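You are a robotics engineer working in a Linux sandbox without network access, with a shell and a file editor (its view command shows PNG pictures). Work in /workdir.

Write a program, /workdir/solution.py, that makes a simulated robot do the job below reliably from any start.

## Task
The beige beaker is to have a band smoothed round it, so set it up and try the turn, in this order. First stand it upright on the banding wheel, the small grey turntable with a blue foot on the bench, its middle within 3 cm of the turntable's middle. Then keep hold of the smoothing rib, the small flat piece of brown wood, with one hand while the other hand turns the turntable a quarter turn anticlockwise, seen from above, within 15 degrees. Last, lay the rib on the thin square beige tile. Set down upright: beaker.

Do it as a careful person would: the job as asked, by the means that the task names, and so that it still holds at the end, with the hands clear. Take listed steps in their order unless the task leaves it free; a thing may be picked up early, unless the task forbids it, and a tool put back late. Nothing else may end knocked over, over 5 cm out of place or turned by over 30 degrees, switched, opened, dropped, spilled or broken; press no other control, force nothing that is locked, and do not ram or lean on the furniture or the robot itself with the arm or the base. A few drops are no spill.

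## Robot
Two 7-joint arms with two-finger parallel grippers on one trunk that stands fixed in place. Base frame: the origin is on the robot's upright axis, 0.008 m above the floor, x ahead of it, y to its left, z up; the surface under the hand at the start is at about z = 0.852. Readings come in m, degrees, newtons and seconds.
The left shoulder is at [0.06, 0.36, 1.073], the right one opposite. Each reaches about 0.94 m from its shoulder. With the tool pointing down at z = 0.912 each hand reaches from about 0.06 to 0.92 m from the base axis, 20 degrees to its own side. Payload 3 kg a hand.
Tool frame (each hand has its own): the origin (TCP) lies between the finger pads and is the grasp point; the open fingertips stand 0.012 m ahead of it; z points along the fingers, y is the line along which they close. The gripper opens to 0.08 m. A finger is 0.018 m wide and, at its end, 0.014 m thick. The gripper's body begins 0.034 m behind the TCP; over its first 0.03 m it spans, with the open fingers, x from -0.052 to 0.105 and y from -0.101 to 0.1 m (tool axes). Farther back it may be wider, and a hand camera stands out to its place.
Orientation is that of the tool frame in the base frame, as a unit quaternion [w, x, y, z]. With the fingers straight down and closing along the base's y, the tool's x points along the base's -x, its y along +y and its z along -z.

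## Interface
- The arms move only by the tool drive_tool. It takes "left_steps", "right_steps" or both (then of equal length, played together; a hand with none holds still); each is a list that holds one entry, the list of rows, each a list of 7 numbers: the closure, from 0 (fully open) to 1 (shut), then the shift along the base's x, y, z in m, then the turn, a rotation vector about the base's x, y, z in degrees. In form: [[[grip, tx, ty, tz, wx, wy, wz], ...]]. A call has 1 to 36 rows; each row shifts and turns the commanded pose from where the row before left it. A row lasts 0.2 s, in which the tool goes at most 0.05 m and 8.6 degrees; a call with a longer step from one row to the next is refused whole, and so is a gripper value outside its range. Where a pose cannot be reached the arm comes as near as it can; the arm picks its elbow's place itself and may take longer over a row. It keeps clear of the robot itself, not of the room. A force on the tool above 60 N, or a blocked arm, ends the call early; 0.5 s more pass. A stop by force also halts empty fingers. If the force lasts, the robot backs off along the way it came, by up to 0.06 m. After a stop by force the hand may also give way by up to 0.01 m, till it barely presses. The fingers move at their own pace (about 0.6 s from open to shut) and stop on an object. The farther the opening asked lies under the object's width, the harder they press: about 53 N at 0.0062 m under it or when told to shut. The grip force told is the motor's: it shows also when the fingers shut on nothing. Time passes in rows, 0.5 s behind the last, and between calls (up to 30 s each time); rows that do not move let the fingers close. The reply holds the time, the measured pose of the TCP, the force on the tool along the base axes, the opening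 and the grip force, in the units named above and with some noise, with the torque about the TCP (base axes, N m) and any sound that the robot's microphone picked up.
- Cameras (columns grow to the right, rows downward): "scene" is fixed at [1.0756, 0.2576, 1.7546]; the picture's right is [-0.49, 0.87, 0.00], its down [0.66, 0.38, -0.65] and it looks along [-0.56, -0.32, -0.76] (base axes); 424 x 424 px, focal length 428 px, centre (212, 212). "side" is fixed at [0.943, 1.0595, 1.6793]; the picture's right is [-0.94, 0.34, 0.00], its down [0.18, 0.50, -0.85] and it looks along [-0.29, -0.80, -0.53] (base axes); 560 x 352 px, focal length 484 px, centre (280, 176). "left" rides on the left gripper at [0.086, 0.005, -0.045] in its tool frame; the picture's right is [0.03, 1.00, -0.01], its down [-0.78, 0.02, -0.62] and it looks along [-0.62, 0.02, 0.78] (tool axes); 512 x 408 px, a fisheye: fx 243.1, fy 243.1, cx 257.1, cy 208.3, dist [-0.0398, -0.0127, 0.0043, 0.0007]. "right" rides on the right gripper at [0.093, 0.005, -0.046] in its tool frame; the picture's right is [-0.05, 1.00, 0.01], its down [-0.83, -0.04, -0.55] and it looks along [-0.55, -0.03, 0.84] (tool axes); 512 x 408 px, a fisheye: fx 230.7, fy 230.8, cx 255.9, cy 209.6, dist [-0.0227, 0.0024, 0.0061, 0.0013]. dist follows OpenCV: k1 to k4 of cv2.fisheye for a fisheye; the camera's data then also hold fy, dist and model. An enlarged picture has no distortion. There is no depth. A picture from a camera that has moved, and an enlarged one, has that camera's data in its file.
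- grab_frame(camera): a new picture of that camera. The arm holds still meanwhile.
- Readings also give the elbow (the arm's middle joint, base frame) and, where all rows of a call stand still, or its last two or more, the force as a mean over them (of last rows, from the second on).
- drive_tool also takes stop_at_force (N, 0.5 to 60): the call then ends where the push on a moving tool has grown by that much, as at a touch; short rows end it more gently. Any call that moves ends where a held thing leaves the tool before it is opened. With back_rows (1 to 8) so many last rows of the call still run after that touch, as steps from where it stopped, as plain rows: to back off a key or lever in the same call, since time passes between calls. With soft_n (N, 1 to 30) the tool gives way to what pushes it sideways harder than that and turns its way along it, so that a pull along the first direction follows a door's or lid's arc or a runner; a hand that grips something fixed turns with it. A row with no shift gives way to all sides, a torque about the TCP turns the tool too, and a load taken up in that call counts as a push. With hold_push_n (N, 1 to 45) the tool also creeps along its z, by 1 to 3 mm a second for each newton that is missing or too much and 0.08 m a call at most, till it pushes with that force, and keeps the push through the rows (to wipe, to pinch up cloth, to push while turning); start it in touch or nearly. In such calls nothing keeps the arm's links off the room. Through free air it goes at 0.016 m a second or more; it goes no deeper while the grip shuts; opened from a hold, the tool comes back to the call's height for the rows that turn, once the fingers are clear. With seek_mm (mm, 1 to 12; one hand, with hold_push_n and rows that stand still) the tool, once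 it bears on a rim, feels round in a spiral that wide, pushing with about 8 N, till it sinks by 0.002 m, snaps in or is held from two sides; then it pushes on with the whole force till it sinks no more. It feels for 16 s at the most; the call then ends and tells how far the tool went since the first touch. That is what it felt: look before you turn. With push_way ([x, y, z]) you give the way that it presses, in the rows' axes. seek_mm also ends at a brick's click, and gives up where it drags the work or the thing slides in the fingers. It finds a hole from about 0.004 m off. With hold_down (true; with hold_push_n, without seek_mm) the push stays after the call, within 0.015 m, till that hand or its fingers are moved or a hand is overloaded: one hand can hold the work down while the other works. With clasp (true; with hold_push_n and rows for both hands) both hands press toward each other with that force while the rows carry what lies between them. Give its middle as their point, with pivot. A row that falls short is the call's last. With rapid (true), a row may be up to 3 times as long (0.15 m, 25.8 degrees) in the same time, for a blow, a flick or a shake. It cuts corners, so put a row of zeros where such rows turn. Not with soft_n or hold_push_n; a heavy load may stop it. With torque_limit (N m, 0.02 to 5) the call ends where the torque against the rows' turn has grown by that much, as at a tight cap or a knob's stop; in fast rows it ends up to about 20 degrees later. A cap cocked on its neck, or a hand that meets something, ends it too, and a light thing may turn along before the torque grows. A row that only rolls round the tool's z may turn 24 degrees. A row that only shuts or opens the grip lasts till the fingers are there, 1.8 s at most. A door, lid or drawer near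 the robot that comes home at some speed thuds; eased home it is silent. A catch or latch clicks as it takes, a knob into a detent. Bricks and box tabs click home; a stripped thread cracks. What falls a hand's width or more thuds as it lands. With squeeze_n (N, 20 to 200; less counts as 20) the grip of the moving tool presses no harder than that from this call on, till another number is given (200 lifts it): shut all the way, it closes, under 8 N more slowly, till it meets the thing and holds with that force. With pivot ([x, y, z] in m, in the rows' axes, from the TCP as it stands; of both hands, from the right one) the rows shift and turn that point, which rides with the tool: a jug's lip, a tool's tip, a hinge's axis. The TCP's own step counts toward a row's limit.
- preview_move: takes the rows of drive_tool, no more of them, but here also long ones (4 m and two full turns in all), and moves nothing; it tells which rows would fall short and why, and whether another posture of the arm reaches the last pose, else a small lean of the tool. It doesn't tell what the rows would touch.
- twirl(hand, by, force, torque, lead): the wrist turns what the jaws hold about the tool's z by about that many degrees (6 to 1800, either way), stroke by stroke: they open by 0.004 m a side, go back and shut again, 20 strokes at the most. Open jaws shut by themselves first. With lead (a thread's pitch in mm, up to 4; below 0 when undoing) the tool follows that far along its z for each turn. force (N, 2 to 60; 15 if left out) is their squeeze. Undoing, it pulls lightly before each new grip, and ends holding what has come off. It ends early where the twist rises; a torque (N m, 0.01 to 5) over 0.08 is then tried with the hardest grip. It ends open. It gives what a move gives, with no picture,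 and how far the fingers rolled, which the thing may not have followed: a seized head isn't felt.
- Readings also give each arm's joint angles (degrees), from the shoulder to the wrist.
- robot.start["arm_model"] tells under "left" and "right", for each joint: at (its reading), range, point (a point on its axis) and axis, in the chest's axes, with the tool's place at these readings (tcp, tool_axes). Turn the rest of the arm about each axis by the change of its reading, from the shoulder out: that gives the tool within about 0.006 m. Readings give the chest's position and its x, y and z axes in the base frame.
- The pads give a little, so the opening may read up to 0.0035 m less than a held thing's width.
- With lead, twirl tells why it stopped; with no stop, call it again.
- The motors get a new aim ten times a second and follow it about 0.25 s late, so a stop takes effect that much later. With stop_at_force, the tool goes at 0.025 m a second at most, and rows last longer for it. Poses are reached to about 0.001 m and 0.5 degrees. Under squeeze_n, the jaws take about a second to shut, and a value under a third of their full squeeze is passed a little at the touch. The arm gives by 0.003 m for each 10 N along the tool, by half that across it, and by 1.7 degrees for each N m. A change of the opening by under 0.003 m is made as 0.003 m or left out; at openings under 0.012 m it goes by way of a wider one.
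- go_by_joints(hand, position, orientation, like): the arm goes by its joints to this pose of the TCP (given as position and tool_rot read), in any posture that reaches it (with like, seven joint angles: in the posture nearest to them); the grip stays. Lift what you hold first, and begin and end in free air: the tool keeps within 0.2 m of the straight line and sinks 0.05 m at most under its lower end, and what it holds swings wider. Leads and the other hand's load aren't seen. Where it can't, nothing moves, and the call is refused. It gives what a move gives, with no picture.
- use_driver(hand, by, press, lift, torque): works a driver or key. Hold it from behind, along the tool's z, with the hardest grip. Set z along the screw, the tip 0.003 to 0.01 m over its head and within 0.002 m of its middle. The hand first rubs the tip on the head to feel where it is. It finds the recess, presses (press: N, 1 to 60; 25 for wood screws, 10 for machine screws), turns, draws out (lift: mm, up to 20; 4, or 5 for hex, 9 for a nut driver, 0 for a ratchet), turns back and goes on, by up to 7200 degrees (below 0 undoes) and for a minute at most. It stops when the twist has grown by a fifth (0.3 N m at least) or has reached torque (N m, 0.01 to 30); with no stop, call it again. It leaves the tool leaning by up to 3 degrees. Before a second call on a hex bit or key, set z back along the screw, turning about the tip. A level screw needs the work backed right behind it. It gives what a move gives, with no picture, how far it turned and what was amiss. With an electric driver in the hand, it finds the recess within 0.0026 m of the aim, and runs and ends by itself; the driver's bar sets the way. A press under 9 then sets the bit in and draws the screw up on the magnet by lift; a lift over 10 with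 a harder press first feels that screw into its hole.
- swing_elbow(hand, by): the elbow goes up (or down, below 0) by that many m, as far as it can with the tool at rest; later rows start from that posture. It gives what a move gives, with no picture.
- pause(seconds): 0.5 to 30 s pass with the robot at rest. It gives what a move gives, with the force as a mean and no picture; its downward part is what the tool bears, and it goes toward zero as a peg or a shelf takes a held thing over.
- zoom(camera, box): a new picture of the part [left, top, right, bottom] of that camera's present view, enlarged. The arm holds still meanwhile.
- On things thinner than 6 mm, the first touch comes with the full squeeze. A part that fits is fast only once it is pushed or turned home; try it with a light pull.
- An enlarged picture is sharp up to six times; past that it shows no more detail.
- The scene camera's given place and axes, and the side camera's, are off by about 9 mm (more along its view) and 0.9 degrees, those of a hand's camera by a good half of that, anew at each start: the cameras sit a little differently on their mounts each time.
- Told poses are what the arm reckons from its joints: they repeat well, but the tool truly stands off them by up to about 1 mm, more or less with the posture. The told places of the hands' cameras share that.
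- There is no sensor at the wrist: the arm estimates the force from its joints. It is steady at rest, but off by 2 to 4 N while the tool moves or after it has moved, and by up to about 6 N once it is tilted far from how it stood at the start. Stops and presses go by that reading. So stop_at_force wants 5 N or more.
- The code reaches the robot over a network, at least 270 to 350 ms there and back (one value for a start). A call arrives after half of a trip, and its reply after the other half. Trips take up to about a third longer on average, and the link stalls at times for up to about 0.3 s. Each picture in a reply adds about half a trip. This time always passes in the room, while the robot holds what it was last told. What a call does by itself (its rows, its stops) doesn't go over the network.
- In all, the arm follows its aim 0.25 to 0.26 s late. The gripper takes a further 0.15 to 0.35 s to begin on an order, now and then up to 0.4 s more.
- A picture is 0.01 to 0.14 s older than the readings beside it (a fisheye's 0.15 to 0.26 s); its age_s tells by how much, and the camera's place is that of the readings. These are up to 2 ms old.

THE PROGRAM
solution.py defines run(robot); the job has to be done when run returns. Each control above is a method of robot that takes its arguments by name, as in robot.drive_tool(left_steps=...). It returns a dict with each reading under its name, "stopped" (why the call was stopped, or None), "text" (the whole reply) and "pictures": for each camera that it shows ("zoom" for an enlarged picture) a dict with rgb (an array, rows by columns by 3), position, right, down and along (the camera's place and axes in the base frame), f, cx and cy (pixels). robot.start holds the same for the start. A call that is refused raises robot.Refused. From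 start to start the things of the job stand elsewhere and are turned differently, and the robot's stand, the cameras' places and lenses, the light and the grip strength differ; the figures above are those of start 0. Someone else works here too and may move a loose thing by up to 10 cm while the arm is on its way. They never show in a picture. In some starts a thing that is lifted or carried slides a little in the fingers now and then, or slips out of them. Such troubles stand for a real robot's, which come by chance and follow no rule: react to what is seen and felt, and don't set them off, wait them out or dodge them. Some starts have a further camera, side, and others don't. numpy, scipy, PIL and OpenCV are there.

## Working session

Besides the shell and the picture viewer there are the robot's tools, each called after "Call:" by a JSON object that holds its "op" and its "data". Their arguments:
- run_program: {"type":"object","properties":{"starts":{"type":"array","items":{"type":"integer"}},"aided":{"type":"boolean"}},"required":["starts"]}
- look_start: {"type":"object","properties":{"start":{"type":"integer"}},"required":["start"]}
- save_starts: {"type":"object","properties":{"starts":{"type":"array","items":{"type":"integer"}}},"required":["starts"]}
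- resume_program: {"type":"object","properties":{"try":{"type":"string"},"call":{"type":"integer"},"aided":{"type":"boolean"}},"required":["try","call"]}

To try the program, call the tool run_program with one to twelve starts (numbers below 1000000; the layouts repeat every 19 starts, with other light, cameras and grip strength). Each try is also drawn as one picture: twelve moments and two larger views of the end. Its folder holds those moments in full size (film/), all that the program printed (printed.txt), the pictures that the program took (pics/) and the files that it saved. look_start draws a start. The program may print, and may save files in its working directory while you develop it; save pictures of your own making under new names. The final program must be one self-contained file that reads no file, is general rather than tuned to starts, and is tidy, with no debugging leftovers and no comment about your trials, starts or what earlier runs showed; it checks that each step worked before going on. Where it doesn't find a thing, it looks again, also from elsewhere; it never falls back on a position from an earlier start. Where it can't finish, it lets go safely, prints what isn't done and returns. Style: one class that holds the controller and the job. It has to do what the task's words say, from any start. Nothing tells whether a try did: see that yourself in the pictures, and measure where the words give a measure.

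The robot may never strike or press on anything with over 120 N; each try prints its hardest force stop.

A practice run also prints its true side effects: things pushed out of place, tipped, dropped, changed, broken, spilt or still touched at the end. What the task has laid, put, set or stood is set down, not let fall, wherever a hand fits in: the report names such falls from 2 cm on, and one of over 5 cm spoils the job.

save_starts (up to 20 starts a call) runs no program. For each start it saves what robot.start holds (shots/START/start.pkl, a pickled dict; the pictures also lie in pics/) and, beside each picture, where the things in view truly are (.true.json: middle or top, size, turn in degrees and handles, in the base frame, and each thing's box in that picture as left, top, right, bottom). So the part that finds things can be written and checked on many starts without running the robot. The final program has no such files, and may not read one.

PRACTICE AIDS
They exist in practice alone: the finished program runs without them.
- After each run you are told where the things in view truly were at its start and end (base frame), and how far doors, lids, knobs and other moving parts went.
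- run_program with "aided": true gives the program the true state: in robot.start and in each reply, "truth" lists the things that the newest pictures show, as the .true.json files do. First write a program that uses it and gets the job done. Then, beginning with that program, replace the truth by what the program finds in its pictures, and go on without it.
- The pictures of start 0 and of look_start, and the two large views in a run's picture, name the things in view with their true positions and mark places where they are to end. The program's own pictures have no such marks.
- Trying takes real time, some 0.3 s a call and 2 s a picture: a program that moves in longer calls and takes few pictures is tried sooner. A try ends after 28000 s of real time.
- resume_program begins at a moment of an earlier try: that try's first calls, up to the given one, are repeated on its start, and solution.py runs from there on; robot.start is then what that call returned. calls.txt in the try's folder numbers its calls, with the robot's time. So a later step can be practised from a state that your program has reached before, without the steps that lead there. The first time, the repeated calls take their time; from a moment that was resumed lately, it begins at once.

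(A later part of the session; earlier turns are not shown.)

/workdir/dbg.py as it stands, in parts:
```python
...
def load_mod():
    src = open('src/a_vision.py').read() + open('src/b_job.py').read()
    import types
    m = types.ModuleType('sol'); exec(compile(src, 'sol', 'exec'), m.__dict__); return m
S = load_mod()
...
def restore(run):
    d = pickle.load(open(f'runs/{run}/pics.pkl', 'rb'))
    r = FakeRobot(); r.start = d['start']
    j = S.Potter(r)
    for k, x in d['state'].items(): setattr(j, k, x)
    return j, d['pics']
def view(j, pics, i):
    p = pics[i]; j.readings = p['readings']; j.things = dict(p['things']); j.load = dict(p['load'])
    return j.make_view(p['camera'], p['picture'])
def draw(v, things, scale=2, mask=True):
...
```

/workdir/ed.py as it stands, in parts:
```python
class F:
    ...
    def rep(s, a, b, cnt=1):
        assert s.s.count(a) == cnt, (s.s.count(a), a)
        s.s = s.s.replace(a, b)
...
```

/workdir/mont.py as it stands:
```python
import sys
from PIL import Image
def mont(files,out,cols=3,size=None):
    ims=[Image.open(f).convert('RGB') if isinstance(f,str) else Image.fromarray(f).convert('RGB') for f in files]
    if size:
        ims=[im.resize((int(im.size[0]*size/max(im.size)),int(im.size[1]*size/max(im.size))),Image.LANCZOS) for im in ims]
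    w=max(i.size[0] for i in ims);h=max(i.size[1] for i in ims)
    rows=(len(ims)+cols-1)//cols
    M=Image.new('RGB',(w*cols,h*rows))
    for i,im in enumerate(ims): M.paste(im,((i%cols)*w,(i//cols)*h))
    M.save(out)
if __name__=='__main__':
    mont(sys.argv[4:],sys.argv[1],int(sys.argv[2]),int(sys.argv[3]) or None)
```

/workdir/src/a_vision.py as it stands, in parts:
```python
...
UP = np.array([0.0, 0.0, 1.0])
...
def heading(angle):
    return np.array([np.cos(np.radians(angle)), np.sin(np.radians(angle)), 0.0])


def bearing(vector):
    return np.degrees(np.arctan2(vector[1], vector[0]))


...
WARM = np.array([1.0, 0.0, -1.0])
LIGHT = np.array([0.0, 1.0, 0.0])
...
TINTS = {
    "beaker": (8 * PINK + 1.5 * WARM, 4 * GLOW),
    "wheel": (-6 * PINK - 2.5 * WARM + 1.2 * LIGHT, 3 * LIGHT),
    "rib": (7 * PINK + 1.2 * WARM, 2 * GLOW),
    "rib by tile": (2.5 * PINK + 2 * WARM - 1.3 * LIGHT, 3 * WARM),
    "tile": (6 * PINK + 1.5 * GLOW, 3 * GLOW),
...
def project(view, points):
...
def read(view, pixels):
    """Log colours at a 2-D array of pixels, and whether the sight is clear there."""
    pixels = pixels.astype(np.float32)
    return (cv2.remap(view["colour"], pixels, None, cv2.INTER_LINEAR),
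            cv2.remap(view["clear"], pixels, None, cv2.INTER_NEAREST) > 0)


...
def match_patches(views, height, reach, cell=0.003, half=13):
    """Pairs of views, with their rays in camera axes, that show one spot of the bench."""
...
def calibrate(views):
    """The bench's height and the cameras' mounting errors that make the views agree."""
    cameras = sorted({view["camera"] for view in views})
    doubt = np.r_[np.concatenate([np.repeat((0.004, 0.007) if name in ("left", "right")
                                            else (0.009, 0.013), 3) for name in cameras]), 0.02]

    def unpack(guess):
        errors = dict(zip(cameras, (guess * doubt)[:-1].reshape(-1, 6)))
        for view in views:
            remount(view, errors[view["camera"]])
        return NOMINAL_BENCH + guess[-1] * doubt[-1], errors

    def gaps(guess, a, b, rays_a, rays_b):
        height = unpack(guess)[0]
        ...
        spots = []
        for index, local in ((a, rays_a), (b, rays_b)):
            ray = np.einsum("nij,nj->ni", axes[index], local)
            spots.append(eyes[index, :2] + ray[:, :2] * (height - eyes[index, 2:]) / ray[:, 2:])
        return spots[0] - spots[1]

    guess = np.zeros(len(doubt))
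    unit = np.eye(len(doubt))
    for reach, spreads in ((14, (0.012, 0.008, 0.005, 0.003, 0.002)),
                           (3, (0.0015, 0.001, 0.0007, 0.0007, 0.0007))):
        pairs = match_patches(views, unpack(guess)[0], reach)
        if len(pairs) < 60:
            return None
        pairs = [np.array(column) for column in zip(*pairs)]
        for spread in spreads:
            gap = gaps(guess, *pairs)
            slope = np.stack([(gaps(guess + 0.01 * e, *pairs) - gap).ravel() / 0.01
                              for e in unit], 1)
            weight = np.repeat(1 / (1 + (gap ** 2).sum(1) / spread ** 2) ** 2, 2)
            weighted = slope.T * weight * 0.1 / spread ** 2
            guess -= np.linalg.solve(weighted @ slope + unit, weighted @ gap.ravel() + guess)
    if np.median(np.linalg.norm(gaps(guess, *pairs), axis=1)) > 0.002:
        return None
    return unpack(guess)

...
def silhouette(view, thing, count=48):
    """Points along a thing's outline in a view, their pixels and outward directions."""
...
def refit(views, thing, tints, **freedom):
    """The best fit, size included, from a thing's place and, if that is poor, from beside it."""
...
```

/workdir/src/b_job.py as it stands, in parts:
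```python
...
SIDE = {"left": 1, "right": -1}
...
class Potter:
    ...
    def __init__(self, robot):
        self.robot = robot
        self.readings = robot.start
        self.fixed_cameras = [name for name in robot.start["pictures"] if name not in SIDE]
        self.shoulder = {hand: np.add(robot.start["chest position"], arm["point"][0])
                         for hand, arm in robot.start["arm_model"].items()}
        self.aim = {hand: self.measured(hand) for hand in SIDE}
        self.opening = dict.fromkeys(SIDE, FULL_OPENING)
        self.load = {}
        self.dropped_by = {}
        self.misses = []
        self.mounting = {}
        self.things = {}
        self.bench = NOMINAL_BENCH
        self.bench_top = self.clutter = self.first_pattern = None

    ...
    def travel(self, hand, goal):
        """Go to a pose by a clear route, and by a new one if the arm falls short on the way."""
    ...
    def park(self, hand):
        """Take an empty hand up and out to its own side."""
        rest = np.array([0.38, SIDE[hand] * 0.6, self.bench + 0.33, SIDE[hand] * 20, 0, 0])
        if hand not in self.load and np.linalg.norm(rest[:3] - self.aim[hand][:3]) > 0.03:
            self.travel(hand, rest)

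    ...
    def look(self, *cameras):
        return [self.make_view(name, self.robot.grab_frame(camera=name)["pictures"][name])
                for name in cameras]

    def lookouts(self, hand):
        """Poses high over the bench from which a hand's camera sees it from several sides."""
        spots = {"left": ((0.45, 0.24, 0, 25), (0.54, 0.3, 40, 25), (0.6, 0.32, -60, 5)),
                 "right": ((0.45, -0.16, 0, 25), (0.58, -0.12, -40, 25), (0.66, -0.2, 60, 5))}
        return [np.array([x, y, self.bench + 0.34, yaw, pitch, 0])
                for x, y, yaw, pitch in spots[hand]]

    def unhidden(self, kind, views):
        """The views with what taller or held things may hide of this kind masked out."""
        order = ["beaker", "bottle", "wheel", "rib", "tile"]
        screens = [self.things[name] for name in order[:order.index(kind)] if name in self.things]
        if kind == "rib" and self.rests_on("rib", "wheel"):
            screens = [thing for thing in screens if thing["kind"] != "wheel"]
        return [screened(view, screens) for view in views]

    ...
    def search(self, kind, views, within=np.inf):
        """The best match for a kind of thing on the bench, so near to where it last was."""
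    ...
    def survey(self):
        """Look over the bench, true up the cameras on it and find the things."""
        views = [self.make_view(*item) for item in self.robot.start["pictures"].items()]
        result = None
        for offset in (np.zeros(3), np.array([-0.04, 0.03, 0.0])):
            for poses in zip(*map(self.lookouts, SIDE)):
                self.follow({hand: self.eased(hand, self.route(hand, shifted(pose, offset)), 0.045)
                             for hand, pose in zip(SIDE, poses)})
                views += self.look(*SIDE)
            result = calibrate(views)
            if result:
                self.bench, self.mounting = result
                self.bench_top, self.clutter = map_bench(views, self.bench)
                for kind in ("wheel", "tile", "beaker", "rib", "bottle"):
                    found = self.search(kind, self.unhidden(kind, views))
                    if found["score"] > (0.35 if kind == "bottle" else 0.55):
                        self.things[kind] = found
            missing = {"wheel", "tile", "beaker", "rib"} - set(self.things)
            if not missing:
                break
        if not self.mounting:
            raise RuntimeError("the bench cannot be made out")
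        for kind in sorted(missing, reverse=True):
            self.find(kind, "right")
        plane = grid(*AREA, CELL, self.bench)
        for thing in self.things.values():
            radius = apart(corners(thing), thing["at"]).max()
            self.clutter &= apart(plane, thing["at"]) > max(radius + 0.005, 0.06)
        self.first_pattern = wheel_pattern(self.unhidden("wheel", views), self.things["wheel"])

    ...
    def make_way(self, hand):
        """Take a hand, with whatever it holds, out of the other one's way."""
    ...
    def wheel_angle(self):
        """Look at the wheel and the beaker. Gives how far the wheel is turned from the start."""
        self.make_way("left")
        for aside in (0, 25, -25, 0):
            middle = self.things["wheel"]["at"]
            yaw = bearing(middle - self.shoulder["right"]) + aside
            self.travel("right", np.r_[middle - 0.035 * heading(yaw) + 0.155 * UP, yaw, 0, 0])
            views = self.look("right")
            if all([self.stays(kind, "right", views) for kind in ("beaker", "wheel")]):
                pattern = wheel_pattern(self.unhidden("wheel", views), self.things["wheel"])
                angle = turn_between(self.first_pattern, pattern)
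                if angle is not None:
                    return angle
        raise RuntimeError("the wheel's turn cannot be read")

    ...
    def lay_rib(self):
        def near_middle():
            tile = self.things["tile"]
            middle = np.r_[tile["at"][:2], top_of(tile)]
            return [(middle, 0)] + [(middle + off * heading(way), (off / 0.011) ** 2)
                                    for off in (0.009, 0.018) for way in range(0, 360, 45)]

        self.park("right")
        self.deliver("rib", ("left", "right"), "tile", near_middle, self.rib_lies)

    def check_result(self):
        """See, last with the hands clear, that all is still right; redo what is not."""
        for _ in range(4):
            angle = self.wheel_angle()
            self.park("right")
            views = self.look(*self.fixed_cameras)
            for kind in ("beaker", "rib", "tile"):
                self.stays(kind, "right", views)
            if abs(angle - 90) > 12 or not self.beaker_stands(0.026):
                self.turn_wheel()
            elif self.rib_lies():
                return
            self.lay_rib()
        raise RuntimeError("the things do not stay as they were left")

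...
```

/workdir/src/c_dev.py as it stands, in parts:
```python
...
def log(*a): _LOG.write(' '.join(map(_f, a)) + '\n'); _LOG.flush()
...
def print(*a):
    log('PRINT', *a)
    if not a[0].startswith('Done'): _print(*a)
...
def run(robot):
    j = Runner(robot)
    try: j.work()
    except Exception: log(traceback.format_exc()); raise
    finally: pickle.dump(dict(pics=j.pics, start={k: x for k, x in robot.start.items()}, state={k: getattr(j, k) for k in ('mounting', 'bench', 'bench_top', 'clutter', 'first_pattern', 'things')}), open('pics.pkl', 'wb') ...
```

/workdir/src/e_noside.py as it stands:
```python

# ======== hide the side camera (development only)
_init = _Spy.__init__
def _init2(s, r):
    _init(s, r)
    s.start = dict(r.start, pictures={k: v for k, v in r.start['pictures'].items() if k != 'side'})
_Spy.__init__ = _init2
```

```bash
cd /workdir && (head -5 runs/012_start71/log.txt; awk '$1>=160 && $1<=262' runs/012_start71/log.txt | grep -v PRINT) | cut -c1-130; cat > t32.py <<'E'
# calibration quality per camera
from dbg import *
import glob, sys
from multiprocessing import Pool
def one(run):
    j, pics = restore(run[5:]); j.mounting = {}
    vs = [view(j, pics, i) for i, p in enumerate(pics) if i < 10 and not p['things']]
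    vs = [v for v in vs if v['camera'] != 'side' or len(sys.argv) < 3]
    r = S.calibrate(vs); h, m = r[:2]
    pairs = S.match_patches(vs, h, 3)
    return run[5:] + ' ' + ' '.join(f"{c}:{sum(c in (vs[a]['camera'], vs[b]['camera']) for a, b, *_ in pairs)} ({np.linalg.norm(m[c][:3])*1000:.0f}mm {np.degrees(np.linalg.norm(m[c][3:])):.1f})" for c in m)
if __name__ == '__main__':
    cv2.setNumThreads(0); print('\n'.join(Pool(4).map(one, sorted(glob.glob(sys.argv[1])))))
E
python3 t32.py 'runs/012_*'; python3 t32.py 'runs/010_*'
python3 - <<'E'
import sys; sys.path.insert(0,'/workdir')
from dbg import *
ims=[]
for r,ix in (('012_start71',(0,25)),('012_start62',(19,21,22)),('012_start65',(19,))):
    j,pics=restore(r)
    for i in ix:
        v=view(j,pics,i); ims.append(draw(v,list((pics[i+(i==19)]['things'] or pics[9]['things']).values())))
mont(ims,'/tmp/m.png',3,500)
E
```

```text
12 search wheel -> <wheel [0.743, -0.316, 0.921] yaw-2 lean0 s1.00 sc0.70> p0,1,2,3,4,5,6,7,8 
12 search tile -> <tile [0.534, -0.257, 0.865] yaw72 lean0 s0.99 sc0.80> p0,1,2,3,4,5,6,7,8 
12 search beaker -> <beaker [0.337, -0.216, 0.907] yaw22 lean0 s1.01 sc0.76> p0,1,2,3,4,5,6,7,8 
12 search rib -> <rib [0.385, 0.197, 0.863] yaw21 lean0 s0.99 sc0.85> p0,1,2,3,4,5,6,7,8 
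12 search bottle -> <bottle [0.883, 0.23, 0.99] yaw7 lean0 s0.99 sc0.69> p0,1,2,3,4,5,6,7,8 
160  travel right [0.709 -0.319 1.076 4 0 0] -> True [-34  24  45  93 -17  70  10]
160  confirm beaker -> True <beaker [0.739, -0.315, 0.969] yaw51 lean0 s0.98 sc1.00> p24 
160  confirm wheel -> True <wheel [0.743, -0.317, 0.921] yaw-1 lean0 s1.00 sc1.00> p24 
160 wheel_angle -> 92.0000 
165 travel right [0.380 -0.600 1.190 -20 0 0] -> True [-61 -31  19 130  10  80 -26]
165 confirm beaker -> True <beaker [0.714, -0.299, 0.969] yaw53 lean0 s1.01 sc1.00> p25 
165 confirm rib -> False <rib [0.535, -0.256, 0.874] yaw-60 lean0 s0.99 sc0.85> p25 
165 search rib 0.1800 -> <rib [0.502, -0.237, 0.874] yaw-59 lean0 s1.02 sc0.94> p25,26 
165 confirm tile -> False <tile [0.534, -0.256, 0.865] yaw72 lean0 s0.99 sc1.00> p25 
165 search tile 0.1800 -> <tile [0.498, -0.236, 0.865] yaw72 lean0 s1.01 sc0.87> p25,27 
165  choose left -> plan[0.502 -0.237 0.883 -59 0 0]
176  travel left [0.502 -0.237 0.938 -59 0 0] -> True [ 37  46  24  74 -19  64   4]
176  confirm rib -> False <rib [0.502, -0.237, 0.874] yaw-59 lean0 s1.02 sc0.94> p28 
176  search rib 0.1800 -> <rib [0.535, -0.257, 0.874] yaw-60 lean0 s1.02 sc0.59> p28,29 
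176  search rib inf -> <rib [0.534, -0.256, 0.874] yaw-60 lean0 s1.00 sc0.61> p28,29 
184  travel left [0.450 0.240 1.200 0 25 0] -> True [  6 -11   7 110   7 106  13]
184  search rib 0.1800 -> <rib [0.504, -0.24, 0.876] yaw108 lean23 s1.01 sc0.57> p30,31 
184  search rib inf -> <rib [0.517, -0.264, 0.874] yaw116 lean0 s0.99 sc0.48> p30,31 
189  travel left [0.540 0.300 1.200 40 25 0] -> True [ -1  -2   1 101  16 101  40]
189  search rib 0.1800 -> <rib [0.502, -0.237, 0.874] yaw-58 lean0 s1.01 sc0.61> p32,33 
189 grasp left rib edge_grasps -> False
189  choose left -> plan[0.502 -0.237 0.883 -58 0 0]
196  travel left [0.502 -0.237 0.938 -58 0 0] -> True [ 36  46  25  74 -20  64   5]
196  confirm rib -> False <rib [0.502, -0.237, 0.874] yaw-58 lean0 s1.01 sc0.61> p34 
196  search rib 0.1800 -> <rib [0.535, -0.256, 0.874] yaw-60 lean0 s1.01 sc0.55> p34,35 
196  search rib inf -> <rib [0.695, -0.311, 0.925] yaw-170 lean0 s1.00 sc0.54> p34,35 
204  travel left [0.450 0.240 1.200 0 25 0] -> True [  5 -11   8 110   7 106  13]
204  search rib 0.1800 -> <rib [0.516, -0.264, 0.874] yaw116 lean0 s1.00 sc0.48> p36,37 
204  search rib inf -> <rib [0.516, -0.264, 0.874] yaw116 lean0 s1.00 sc0.48> p36,37 
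209  travel left [0.540 0.300 1.200 40 25 0] -> True [ -2  -2   2 101  16 100  40]
209  search rib 0.1800 -> <rib [0.502, -0.237, 0.874] yaw-58 lean0 s1.02 sc0.58> p38,39 
209 grasp left rib edge_grasps -> False
209  choose left -> plan[0.502 -0.237 0.883 -58 0 0]
217  travel left [0.502 -0.237 0.938 -58 0 0] -> True [ 36  46  26  74 -21  64   5]
217  confirm rib -> False <rib [0.502, -0.237, 0.874] yaw-58 lean0 s1.02 sc0.58> p40 
217  search rib 0.1800 -> <rib [0.535, -0.256, 0.874] yaw-60 lean0 s1.01 sc0.55> p40,41 
217  search rib inf -> <rib [0.695, -0.311, 0.925] yaw-169 lean0 s1.00 sc0.55> p40,41 
225  travel left [0.450 0.240 1.200 0 25 0] -> True [  4 -11   9 110   7 106  12]
225  search rib 0.1800 -> <rib [0.517, -0.265, 0.874] yaw116 lean0 s1.00 sc0.48> p42,43 
225  search rib inf -> <rib [0.517, -0.265, 0.874] yaw116 lean0 s1.00 sc0.48> p42,43 
230  travel left [0.540 0.300 1.200 40 25 0] -> True [ -3  -2   3 101  16 101  40]
230  search rib 0.1800 -> <rib [0.502, -0.237, 0.874] yaw-59 lean0 s1.02 sc0.60> p44,45 
230 grasp left rib edge_grasps -> False
230  choose left -> plan[0.502 -0.237 0.883 -59 0 0]
237  travel left [0.502 -0.237 0.938 -59 0 0] -> True [ 35  46  27  74 -22  64   5]
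237  confirm rib -> False <rib [0.502, -0.237, 0.874] yaw-59 lean0 s1.02 sc0.60> p46 
237  search rib 0.1800 -> <rib [0.531, -0.253, 0.874] yaw-57 lean0 s1.05 sc0.45> p46,47 
237  search rib inf -> <rib [0.535, -0.257, 0.874] yaw-60 lean0 s1.02 sc0.59> p46,47 
245  travel left [0.450 0.240 1.200 0 25 0] -> True [  3 -12  10 110   7 106  12]
245  search rib 0.1800 -> <rib [0.517, -0.265, 0.874] yaw115 lean0 s0.99 sc0.48> p48,49 
245  search rib inf -> <rib [0.517, -0.265, 0.874] yaw115 lean0 s0.99 sc0.48> p48,49 
250  travel left [0.540 0.300 1.200 40 25 0] -> True [ -4  -2   4 101  16 101  40]
250  search rib 0.1800 -> <rib [0.502, -0.237, 0.874] yaw-58 lean0 s1.02 sc0.57> p50,51 
250 grasp left rib edge_grasps -> False
250  choose left -> plan[0.502 -0.237 0.883 -58 0 0]
258  travel left [0.502 -0.237 0.938 -58 0 0] -> True [ 35  46  27  74 -22  65   6]
258  confirm rib -> False <rib [0.502, -0.237, 0.874] yaw-58 lean0 s1.02 sc0.57> p52 
258  search rib 0.1800 -> <rib [0.535, -0.257, 0.874] yaw-60 lean0 s1.02 sc0.57> p52,53 
258  search rib inf -> <rib [0.534, -0.256, 0.874] yaw-60 lean0 s1.01 sc0.58> p52,53 
012_start62 left:833 (7mm 0.5) right:767 (5mm 0.8) scene:292 (15mm 1.1)
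012_start64 left:756 (4mm 0.4) right:607 (5mm 0.2) scene:198 (7mm 0.8)
012_start65 left:925 (9mm 0.6) right:627 (12mm 0.4) scene:264 (12mm 1.0)
012_start68 left:860 (8mm 0.5) right:819 (5mm 0.8) scene:310 (20mm 0.6)
012_start69 left:677 (8mm 0.3) right:495 (10mm 0.4) scene:202 (8mm 0.3)
012_start70 left:916 (5mm 0.3) right:854 (9mm 0.8) scene:326 (11mm 1.3)
012_start71 left:933 (12mm 0.5) right:871 (7mm 0.7) scene:8 (2mm 0.2)
012_start72 left:817 (7mm 0.6) right:673 (9mm 0.4) scene:199 (12mm 0.7)
012_start73 left:962 (7mm 0.5) right:767 (6mm 0.6) scene:317 (8mm 0.8)
012_start74 left:761 (5mm 0.2) right:629 (2mm 0.5) scene:270 (5mm 1.1)
012_start75 left:852 (7mm 0.4) right:550 (5mm 0.6) scene:212 (4mm 0.1)
012_start76 left:857 (11mm 0.3) right:787 (8mm 0.7) scene:294 (8mm 1.1)
010_start43 left:1051 (5mm 0.4) right:986 (6mm 0.3) scene:310 (2mm 1.2) side:319 (4mm 0.6)
010_start44 left:1079 (7mm 0.3) right:834 (9mm 0.4) scene:414 (7mm 0.7) side:362 (10mm 0.4)
010_start45 left:987 (4mm 0.5) right:752 (14mm 0.2) scene:242 (12mm 1.0) side:244 (6mm 0.3)
010_start46 left:1137 (7mm 0.6) right:830 (6mm 0.5) scene:367 (7mm 1.3) side:384 (10mm 0.4)
010_start47 left:1003 (2mm 0.7) right:766 (12mm 0.3) scene:324 (8mm 0.3) side:363 (6mm 0.7)
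010_start48 left:1016 (1mm 0.6) right:838 (5mm 0.2) scene:400 (16mm 0.3) side:417 (5mm 0.3)
010_start49 left:1066 (4mm 0.3) right:1011 (6mm 0.6) scene:391 (12mm 0.5) side:376 (8mm 0.7)
010_start50 left:803 (10mm 0.5) right:715 (8mm 0.6) scene:262 (8mm 0.9) side:310 (8mm 0.7)
010_start51 left:1034 (18mm 0.8) right:911 (14mm 0.3) scene:344 (7mm 0.4) side:349 (6mm 1.0)
010_start52 left:1053 (4mm 0.3) right:930 (7mm 0.4) scene:280 (17mm 0.8) side:311 (9mm 0.3)
010_start53 left:1070 (3mm 0.2) right:905 (9mm 0.3) scene:288 (12mm 1.3) side:307 (6mm 0.7)
010_start54 left:855 (5mm 0.6) right:808 (8mm 0.6) scene:324 (4mm 0.9) side:237 (5mm 0.6)
```

View /tmp/m.png

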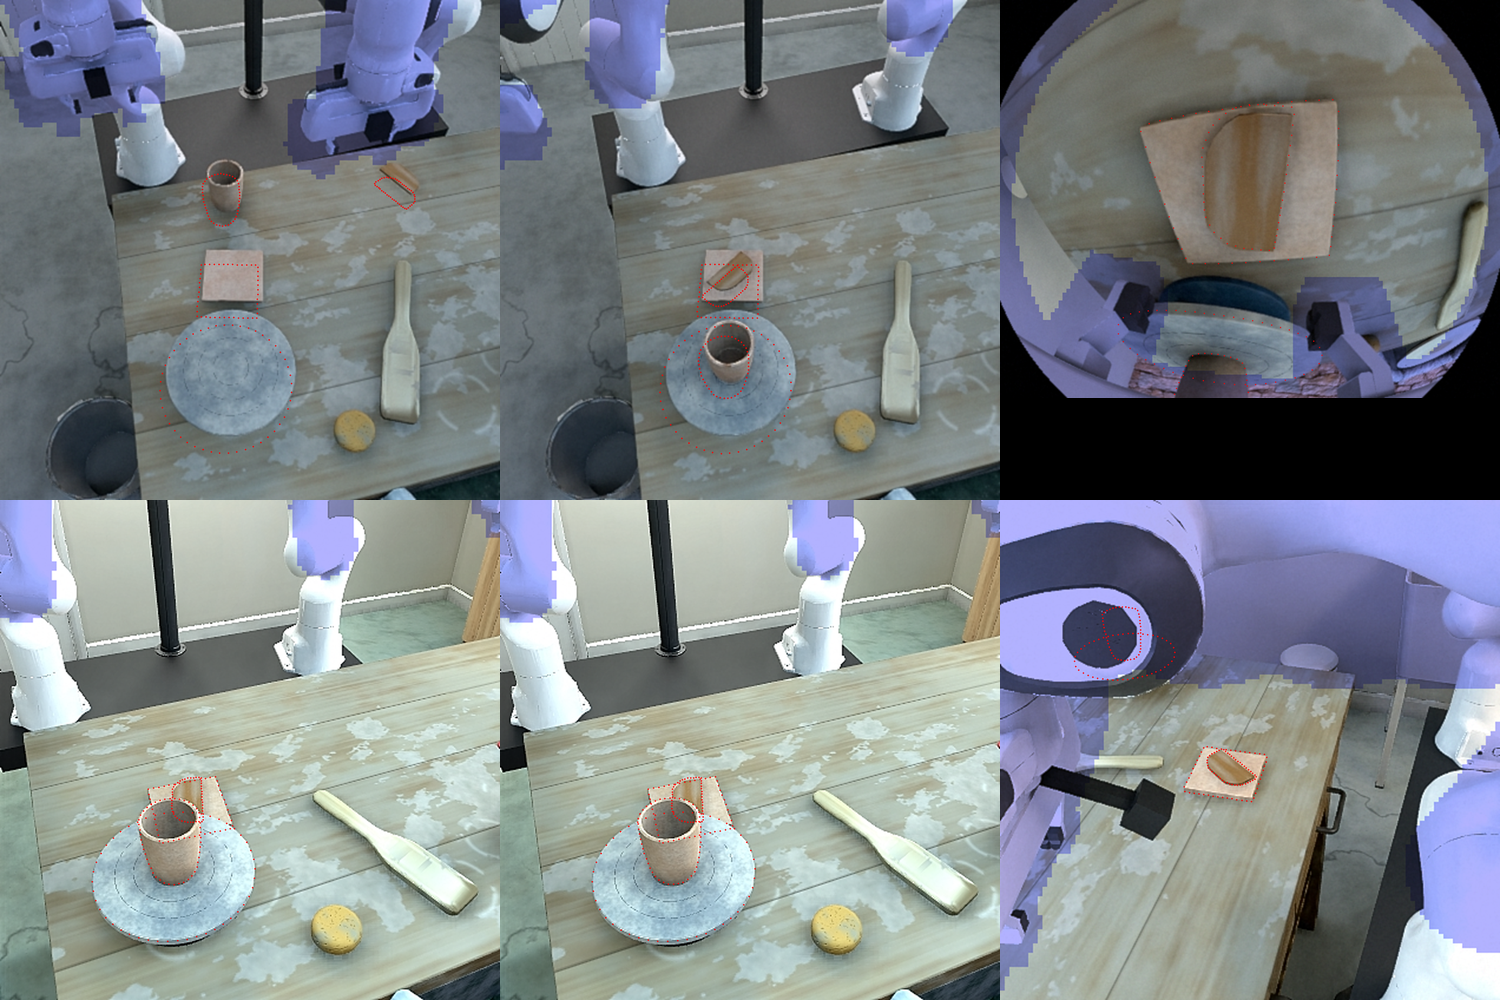

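```bash
cd /workdir && cat > t33.py <<'E'
# rib-on-tile confirmations
from dbg import *
import re, glob
cases=[]
for run in sorted(glob.glob('runs/009_*')+glob.glob('runs/010_*')+glob.glob('runs/012_*')):
    L = open(run+'/log.txt').read().split('\n')
    k = next(i for i,l in enumerate(L) if 'near_middle tile -> True' in l)
    l = [l for l in L[:k] if 'confirm rib' in l][-1]
    i = int(re.search(r'> p(\d+)', l)[1])
    j, pics = restore(run[5:]); v = view(j, pics, i)
    cases.append((run[5:], j.unhidden('rib',[v]), j.things['rib'], pics[i+1]['things']['rib']))
pickle.dump(cases, open('/tmp/ribcases.pkl','wb'))
for run, vs, t0, t in cases:
    v = vs[0]
    rim, px, out = S.silhouette(v, t)
    cin = S.read(v, (px - 4*out)[None])[0][0]; cout = S.read(v, (px + 4*out)[None])[0][0]
    d = cin - cout
    print(run, [round(S.refit(vs, t0, S.TINTS[n])['score'],2) for n in ('rib','rib by tile')], 'PINK %.3f %.3f WARM %.2f %.2f LIGHT %.2f %.2f' % tuple(np.concatenate([np.percentile(d@w,[15,85]) for w in (S.PINK,S.WARM,S.LIGHT)])))
E
python3 t33.py
```

```text
009_start31 [np.float64(0.69), np.float64(0.96)] PINK 0.011 0.049 WARM 0.09 0.38 LIGHT -0.39 -0.14
009_start32 [np.float64(0.73), np.float64(0.98)] PINK -0.027 0.001 WARM 0.17 0.48 LIGHT -0.36 -0.12
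009_start33 [np.float64(0.38), np.float64(0.85)] PINK -0.050 0.005 WARM 0.14 0.45 LIGHT -0.32 -0.15
009_start34 [np.float64(0.48), np.float64(0.96)] PINK -0.015 0.017 WARM 0.07 0.37 LIGHT -0.46 -0.22
009_start35 [np.float64(0.46), np.float64(0.81)] PINK -0.018 0.033 WARM 0.07 0.41 LIGHT -0.40 -0.16
009_start36 [np.float64(0.48), np.float64(0.9)] PINK -0.039 0.009 WARM 0.15 0.43 LIGHT -0.28 -0.07
009_start37 [np.float64(0.67), np.float64(0.98)] PINK -0.002 0.046 WARM 0.12 0.38 LIGHT -0.37 -0.17
009_start38 [np.float64(0.75), np.float64(0.96)] PINK 0.006 0.035 WARM 0.11 0.39 LIGHT -0.32 -0.11
009_start39 [np.float64(0.31), np.float64(0.94)] PINK -0.043 -0.020 WARM 0.08 0.48 LIGHT -0.31 -0.08
009_start40 [np.float64(0.5), np.float64(0.83)] PINK -0.062 -0.016 WARM 0.13 0.52 LIGHT -0.31 -0.07
009_start41 [np.float64(0.48), np.float64(0.98)] PINK -0.021 0.026 WARM 0.14 0.50 LIGHT -0.39 -0.14
009_start42 [np.float64(0.52), np.float64(0.98)] PINK -0.009 0.041 WARM 0.13 0.44 LIGHT -0.42 -0.22
010_start43 [np.float64(0.52), np.float64(0.65)] PINK -0.002 0.079 WARM 0.08 0.36 LIGHT -0.36 -0.05
010_start44 [np.float64(0.48), np.float64(0.96)] PINK -0.031 0.007 WARM 0.15 0.45 LIGHT -0.32 -0.12
010_start45 [np.float64(0.71), np.float64(0.96)] PINK 0.012 0.048 WARM 0.13 0.44 LIGHT -0.42 -0.21
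010_start46 [np.float64(0.4), np.float64(0.94)] PINK -0.015 0.018 WARM 0.14 0.47 LIGHT -0.43 -0.17
010_start47 [np.float64(0.48), np.float64(0.94)] PINK -0.046 -0.006 WARM 0.17 0.43 LIGHT -0.31 -0.14
010_start48 [np.float64(0.48), np.float64(0.79)] PINK -0.039 -0.006 WARM 0.07 0.33 LIGHT -0.36 -0.14
010_start49 [np.float64(0.46), np.float64(0.96)] PINK -0.043 -0.013 WARM 0.09 0.46 LIGHT -0.39 -0.20
010_start50 [np.float64(0.44), np.float64(0.94)] PINK -0.008 0.025 WARM 0.11 0.38 LIGHT -0.35 -0.16
010_start51 [np.float64(0.75), np.float64(0.98)] PINK -0.021 0.032 WARM 0.20 0.52 LIGHT -0.34 -0.08
010_start52 [np.float64(0.35), np.float64(0.88)] PINK -0.025 0.017 WARM 0.14 0.44 LIGHT -0.41 -0.18
010_start53 [np.float64(0.48), np.float64(0.96)] PINK -0.020 0.032 WARM 0.10 0.44 LIGHT -0.44 -0.18
010_start54 [np.float64(0.4), np.float64(0.92)] PINK -0.024 0.021 WARM 0.10 0.48 LIGHT -0.39 -0.14
012_start62 [np.float64(0.65), np.float64(0.6)] PINK 0.001 0.036 WARM 0.05 0.44 LIGHT -0.31 0.09
012_start64 [np.float64(0.65), np.float64(0.96)] PINK 0.007 0.050 WARM 0.16 0.54 LIGHT -0.46 -0.25
012_start65 [np.float64(0.48), np.float64(0.94)] PINK -0.027 0.006 WARM 0.14 0.44 LIGHT -0.43 -0.19
012_start68 [np.float64(0.46), np.float64(0.96)] PINK -0.053 -0.015 WARM 0.13 0.48 LIGHT -0.43 -0.24
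012_start69 [np.float64(0.35), np.float64(0.98)] PINK -0.072 -0.015 WARM 0.19 0.50 LIGHT -0.40 -0.16
012_start70 [np.float64(0.83), np.float64(0.92)] PINK -0.006 0.031 WARM 0.16 0.45 LIGHT -0.41 -0.19
012_start71 [np.float64(0.33), np.float64(0.85)] PINK -0.063 -0.015 WARM 0.13 0.39 LIGHT -0.29 -0.12
012_start72 [np.float64(0.35), np.float64(1.0)] PINK -0.015 0.008 WARM 0.09 0.42 LIGHT -0.36 -0.17
012_start73 [np.float64(0.33), np.float64(0.77)] PINK -0.049 -0.015 WARM 0.09 0.48 LIGHT -0.33 -0.09
012_start74 [np.float64(0.48), np.float64(0.88)] PINK -0.027 0.018 WARM 0.10 0.38 LIGHT -0.32 -0.07
012_start75 [np.float64(0.65), np.float64(0.98)] PINK -0.017 0.013 WARM 0.18 0.49 LIGHT -0.34 -0.17
012_start76 [np.float64(0.48), np.float64(0.98)] PINK -0.018 0.016 WARM 0.12 0.36 LIGHT -0.33 -0.13
```

```bash
cd /workdir && cat > /tmp/e2.py <<'E'
import sys; sys.path.insert(0, '/workdir')
from ed import F
with F('a_vision.py') as f:
    f.rep('''    """The bench's height and the cameras' mounting errors that make the views agree."""
''', '''    """The bench's height and the cameras' mounting errors that make the views agree.

    A camera that cannot be matched with the others is left out. None if nothing agrees.
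    """
''')
    f.rep("((14, (0.012, 0.008, 0.005, 0.003, 0.002)),", "((28, (0.05, 0.025, 0.012, 0.008, 0.005, 0.003, 0.002)),")
    f.rep('''        return None
    return unpack(guess)
''', '''        return None
    height, errors = unpack(guess)
    matched = [views[index]["camera"] for index in np.r_[pairs[0], pairs[1]]]
    return height, {name: errors[name] for name in cameras if matched.count(name) > 60}
''')
with F('b_job.py') as f:
    f.rep('''        self.fixed_cameras = [name for name in robot.start["pictures"] if name not in SIDE]
''', '')
    f.rep('''        self.mounting = {}
''', '''        self.mounting = {}
        self.fixed_cameras = []
''')
    f.rep('''                self.bench, self.mounting = result
''', '''                self.bench, self.mounting = result
                self.fixed_cameras = [name for name in self.mounting if name not in SIDE]
                views = [view for view in views if view["camera"] in self.mounting]
''')
    f.rep('''        self.make_way("left")
        for aside in (0, 25, -25, 0):
            middle = self.things["wheel"]["at"]
            yaw = bearing(middle - self.shoulder["right"]) + aside
            self.travel("right", np.r_[middle - 0.035 * heading(yaw) + 0.155 * UP, yaw, 0, 0])
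            views = self.look("right")
''', '''        for aside in (0, 25, -25, 0):
            views = self.look_down_on("wheel", aside)
''')
    f.rep('''    def lookouts(self, hand):
''', '''    def look_down_on(self, kind, aside=0):
        """Take the right hand over a thing and look with its camera."""
        self.make_way("left")
        middle = self.things[kind]["at"]
        yaw = bearing(middle - self.shoulder["right"]) + aside
        x, y, _ = middle - 0.035 * heading(yaw)
        self.travel("right", np.array([x, y, self.bench + 0.217, yaw, 0, 0]))
        return self.look("right")

    def lookouts(self, hand):
''')
    f.rep('''        """See, last with the hands clear, that all is still right; redo what is not."""''', '''        """See that all is still right, and redo what is not."""''')
    f.rep('''            self.park("right")
            views = self.look(*self.fixed_cameras)
            for kind in ("beaker", "rib", "tile"):
''', '''            views = self.look_down_on("tile")
            for kind in ("tile", "rib"):
''')
E
python3 /tmp/e2.py && python3 t32.py 'runs/012_*' && cat > t34.py <<'E'
# calibration with extra errors on the fixed cameras
from dbg import *
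import glob, sys
from scipy.spatial.transform import Rotation as R
from multiprocessing import Pool
def one(run):
    j, pics = restore(run[5:]); j.mounting = {}
    rng = np.random.default_rng(int(run[-2:]))
    vs = [view(j, pics, i) for i, p in enumerate(pics) if i < 10 and not p['things']]
    h0, _ = S.calibrate(vs); P = np.array([[0.6, 0, h0], [0.8, -0.2, h0 + .1]]); ref = [S.project(v, P) for v in vs]
    out = run[5:]
    for v in vs:
        if v['camera'] not in S.SIDE:
            w = rng.normal(size=3); r = R.from_rotvec(w / np.linalg.norm(w) * np.radians(2.2)).as_matrix()
            for k in ('right', 'down', 'along'): v[k] = r @ v[k]
    h, m = S.calibrate(vs)
    return out + f' dh {1000*(h-h0):.1f} {list(m)} ' + ' '.join(f'{np.abs(S.project(v, P) - r).max():.1f}' for v, r in list(zip(vs, ref))[:4])
if __name__ == '__main__':
    cv2.setNumThreads(0); print('\n'.join(Pool(4).map(one, sorted(glob.glob(sys.argv[1])))))
E
python3 t34.py 'runs/010_*'
```

```text
012_start62 left:833 (7mm 0.5) right:767 (5mm 0.8) scene:292 (15mm 1.1)
012_start64 left:757 (4mm 0.4) right:608 (5mm 0.2) scene:198 (7mm 0.8)
012_start65 left:933 (9mm 0.6) right:625 (13mm 0.4) scene:268 (10mm 1.0)
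012_start68 left:860 (8mm 0.5) right:817 (5mm 0.8) scene:310 (20mm 0.6)
012_start69 left:677 (8mm 0.3) right:495 (10mm 0.4) scene:202 (8mm 0.3)
012_start70 left:917 (5mm 0.3) right:854 (9mm 0.8) scene:326 (11mm 1.3)
012_start71 left:1083 (12mm 0.5) right:1049 (7mm 0.7) scene:336 (9mm 1.6)
012_start72 left:817 (7mm 0.6) right:673 (9mm 0.4) scene:199 (12mm 0.7)
012_start73 left:962 (7mm 0.5) right:767 (6mm 0.6) scene:317 (8mm 0.8)
012_start74 left:761 (5mm 0.2) right:629 (2mm 0.5) scene:270 (5mm 1.1)
012_start75 left:852 (7mm 0.4) right:551 (5mm 0.6) scene:213 (4mm 0.1)
012_start76 left:855 (11mm 0.3) right:786 (8mm 0.7) scene:294 (8mm 1.1)
010_start43 dh 0.0 ['left', 'right', 'scene', 'side'] 0.2 0.0 0.0 0.2
010_start44 dh -0.0 ['left', 'right', 'scene', 'side'] 0.1 0.0 0.0 0.1
010_start45 dh 0.0 ['left', 'right', 'scene', 'side'] 0.4 0.0 0.0 0.1
010_start46 dh 0.0 ['left', 'right', 'scene', 'side'] 0.1 0.0 0.0 0.1
010_start47 dh 0.1 ['left', 'right', 'scene', 'side'] 0.1 0.0 0.0 0.2
010_start48 dh 0.0 ['left', 'right', 'scene', 'side'] 0.2 0.0 0.0 0.1
010_start49 dh 0.0 ['left', 'right', 'scene', 'side'] 0.1 0.0 0.0 0.2
010_start50 dh -0.1 ['left', 'right', 'scene', 'side'] 0.1 0.0 0.0 0.2
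010_start51 dh 0.1 ['left', 'right', 'scene', 'side'] 0.3 0.0 0.0 0.4
010_start52 dh -0.0 ['left', 'right', 'scene', 'side'] 0.5 0.0 0.0 0.2
010_start53 dh 0.0 ['left', 'right'] 28.2 0.0 0.0 20.1
010_start54 dh -0.1 ['left', 'right', 'scene', 'side'] 0.4 0.0 0.1 0.2
```

```bash
cd /workdir && sed -i "s/MODE = .*/MODE = 'beaker rib'/" src/d_drop.py && sh build.sh c_dev.py d_drop.py e_noside.py
```

```text
(no output)
```

Call:
{"op": "run_program", "data": {"starts": [71,62,65,70,64,69], "aided": true}}

```text
start 71: the program ran to its end; ended at 223 s after 105 calls; force stops 0; side effects: none; picture: runs/013_start71/film.png
truly, at the start (base frame, m): biscuit beaker middle [0.338, -0.218, 0.907], turned -109.0 degrees; banding wheel top [0.743, -0.318, 0.923], turned -88.0 degrees; wooden rib middle [0.387, 0.197, 0.862], turned 21.0 degrees; banding wheel top middle [0.743, -0.318, 0.915], turned to -0.0 degrees (shut 0.0, open 360.0); large biscuit tile middle [0.534, -0.257, 0.865], turned -108.0 degrees; wooden paddle middle [0.751, 0.01, 0.867], turned -28.0 degrees
truly, at the end (base frame, m): biscuit beaker middle [0.742, -0.316, 0.97], turned 4.0 degrees; banding wheel top [0.743, -0.318, 0.923], turned 4.0 degrees; wooden rib middle [0.496, -0.21, 0.873], turned -60.0 degrees; banding wheel top middle [0.743, -0.318, 0.915], turned to 91.6 degrees (shut 0.0, open 360.0); large biscuit tile middle [0.496, -0.208, 0.865], turned -109.0 degrees
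truly, parts that move: banding wheel top turns from 0 (shut) to 360 (open) degrees: -0 at the start, -9.6 to 91.6 on the way, 91.6 at the end; tile drawer slides from 0 (shut) to 320 (open) mm: 27.6 at the start, 27.6 to 27.6 on the way, 27.6 at the end; stamp drawer slides from 0 (shut) to 320 (open) mm: 0 at the start, 0 to 0 on the way, 0 at the end
The beaker has left the right hand.
The rib has left the left hand.

start 62: the program ran to its end; ended at 300 s after 148 calls; force stops 0; side effects: none; picture: runs/013_start62/film.png
truly, at the start (base frame, m): biscuit beaker middle [0.354, -0.108, 0.913], turned -173.0 degrees; banding wheel top [0.785, -0.228, 0.929], turned -100.0 degrees; wooden rib middle [0.359, 0.335, 0.868], turned -159.0 degrees; banding wheel top middle [0.785, -0.228, 0.921], turned to -0.0 degrees (shut 0.0, open 360.0); large biscuit tile middle [0.62, -0.163, 0.871], turned -5.0 degrees; slim clay bottle middle [0.886, 0.331, 0.995]; wooden paddle middle [0.807, 0.102, 0.873], turned 19.0 degrees; banding wheel middle [0.785, -0.228, 0.886], turned -100.0 degrees
truly, at the end (base frame, m): biscuit beaker middle [0.785, -0.227, 0.977], turned -133.0 degrees; banding wheel top [0.785, -0.228, 0.929], turned -9.0 degrees; wooden rib middle [0.609, -0.134, 0.88], turned 135.0 degrees; banding wheel top middle [0.785, -0.228, 0.921], turned to 90.9 degrees (shut 0.0, open 360.0); large biscuit tile middle [0.611, -0.134, 0.871], turned -2.0 degrees
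truly, parts that move: banding wheel top turns from 0 (shut) to 360 (open) degrees: -0 at the start, -0 to 91.1 on the way, 90.9 at the end; tile drawer slides from 0 (shut) to 320 (open) mm: 62.2 at the start, 62.2 to 62.2 on the way, 62.2 at the end; stamp drawer slides from 0 (shut) to 320 (open) mm: 0 at the start, 0 to 0 on the way, 0 at the end
The beaker has left the right hand.
The rib has left the left hand.

start 65: the program ran to its end; ended at 247 s after 109 calls; force stops 0; side effects: none; picture: runs/013_start65/film.png
truly, at the start (base frame, m): biscuit beaker middle [0.447, -0.173, 0.913], turned 147.0 degrees; banding wheel top [0.812, -0.159, 0.928], turned -83.0 degrees; wooden rib middle [0.516, 0.427, 0.868], turned -26.0 degrees; banding wheel top middle [0.812, -0.159, 0.921], turned to -0.0 degrees (shut 0.0, open 360.0); large biscuit tile middle [0.464, 0.082, 0.871], turned 9.0 degrees; banding wheel middle [0.812, -0.159, 0.886], turned -83.0 degrees; wooden paddle middle [0.724, 0.152, 0.873], turned 22.0 degrees; slim clay bottle middle [0.856, 0.427, 0.995]
truly, at the end (base frame, m): biscuit beaker middle [0.81, -0.16, 0.976], turned 50.0 degrees; banding wheel top [0.812, -0.159, 0.928], turned 9.0 degrees; wooden rib middle [0.463, 0.079, 0.879], turned -29.0 degrees; banding wheel top middle [0.812, -0.159, 0.921], turned to 92.2 degrees (shut 0.0, open 360.0); large biscuit tile middle [0.464, 0.081, 0.871], turned 9.0 degrees
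truly, parts that move: banding wheel top turns from 0 (shut) to 360 (open) degrees: -0 at the start, -0.6 to 92.2 on the way, 92.2 at the end; tile drawer slides from 0 (shut) to 320 (open) mm: 0 at the start, 0 to 0 on the way, 0 at the end; stamp drawer slides from 0 (shut) to 320 (open) mm: 0 at the start, 0 to 0 on the way, 0 at the end
The beaker has left the right hand.
The rib has left the left hand.

start 70: the program ran to its end; ended at 281 s after 122 calls; force stops 0; side effects: none; picture: runs/013_start70/film.png
truly, at the start (base frame, m): biscuit beaker middle [0.386, 0.133, 0.907], turned -65.0 degrees; banding wheel top [0.786, -0.24, 0.922], turned -99.0 degrees; wooden rib middle [0.52, 0.209, 0.862], turned -121.0 degrees; banding wheel top middle [0.786, -0.24, 0.915], turned to -0.0 degrees (shut 0.0, open 360.0); large biscuit tile middle [0.8, -0.079, 0.865], turned 169.0 degrees; wooden paddle middle [0.727, 0.136, 0.867], turned 9.0 degrees; slim clay bottle middle [0.885, 0.322, 0.989]; banding wheel middle [0.786, -0.24, 0.88], turned -99.0 degrees
truly, at the end (base frame, m): biscuit beaker middle [0.786, -0.239, 0.97], turned -79.0 degrees; banding wheel top [0.786, -0.24, 0.922], turned -7.0 degrees; wooden rib middle [0.797, -0.069, 0.873], turned 121.0 degrees; banding wheel top middle [0.786, -0.24, 0.915], turned to 91.8 degrees (shut 0.0, open 360.0); large biscuit tile middle [0.802, -0.079, 0.865], turned 171.0 degrees
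truly, parts that move: banding wheel top turns from 0 (shut) to 360 (open) degrees: -0 at the start, -0 to 91.8 on the way, 91.8 at the end; tile drawer slides from 0 (shut) to 320 (open) mm: 38.2 at the start, 38.2 to 38.2 on the way, 38.2 at the end; stamp drawer slides from 0 (shut) to 320 (open) mm: 0 at the start, 0 to 0 on the way, 0 at the end
The beaker has left the right hand.

start 64: the program ran to its end; ended at 242 s after 117 calls; force stops 0; side effects: none; picture: runs/013_start64/film.png
truly, at the start (base frame, m): biscuit beaker middle [0.366, 0.125, 0.9], turned -8.0 degrees; banding wheel top [0.794, -0.105, 0.915], turned -80.0 degrees; wooden rib middle [0.511, 0.145, 0.855], turned -130.0 degrees; banding wheel top middle [0.794, -0.105, 0.908], turned to -0.0 degrees (shut 0.0, open 360.0); large biscuit tile middle [0.726, 0.091, 0.858], turned 83.0 degrees; banding wheel middle [0.794, -0.105, 0.873], turned -80.0 degrees
truly, at the end (base frame, m): biscuit beaker middle [0.792, -0.107, 0.963], turned 108.0 degrees; banding wheel top [0.794, -0.105, 0.915], turned 12.0 degrees; wooden rib middle [0.729, 0.089, 0.866], turned 136.0 degrees; banding wheel top middle [0.794, -0.105, 0.908], turned to 91.9 degrees (shut 0.0, open 360.0); large biscuit tile middle [0.726, 0.091, 0.858], turned 83.0 degrees
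truly, parts that move: banding wheel top turns from 0 (shut) to 360 (open) degrees: -0 at the start, -1.9 to 92.3 on the way, 91.9 at the end; tile drawer slides from 0 (shut) to 320 (open) mm: 0 at the start, 0 to 0 on the way, 0 at the end; stamp drawer slides from 0 (shut) to 320 (open) mm: 26.1 at the start, 26.1 to 26.1 on the way, 26.1 at the end
The beaker has left the right hand.
The rib has left the left hand.
The rib has left the left hand.

start 69: the program ran to its end; ended at 216 s after 92 calls; force stops 0; side effects: none; picture: runs/013_start69/film.png
truly, at the start (base frame, m): biscuit beaker middle [0.52, -0.101, 0.907], turned 4.0 degrees; banding wheel top [0.822, -0.275, 0.923], turned -94.0 degrees; wooden rib middle [0.497, 0.265, 0.863], turned -110.0 degrees; banding wheel top middle [0.822, -0.275, 0.915], turned to -0.0 degrees (shut 0.0, open 360.0); large biscuit tile middle [0.655, -0.177, 0.865], turned 93.0 degrees; wooden paddle middle [0.781, 0.082, 0.867], turned -77.0 degrees; banding wheel middle [0.822, -0.275, 0.881], turned -94.0 degrees
truly, at the end (base frame, m): biscuit beaker middle [0.821, -0.275, 0.971], turned -6.0 degrees; banding wheel top [0.822, -0.275, 0.923], turned -4.0 degrees; wooden rib middle [0.65, -0.172, 0.874], turned 136.0 degrees; banding wheel top middle [0.822, -0.275, 0.915], turned to 89.7 degrees (shut 0.0, open 360.0); large biscuit tile middle [0.656, -0.178, 0.865], turned 93.0 degrees
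truly, parts that move: banding wheel top turns from 0 (shut) to 360 (open) degrees: -0 at the start, -1.3 to 89.7 on the way, 89.7 at the end
The beaker has left the right hand.
The rib has left the left hand.
```

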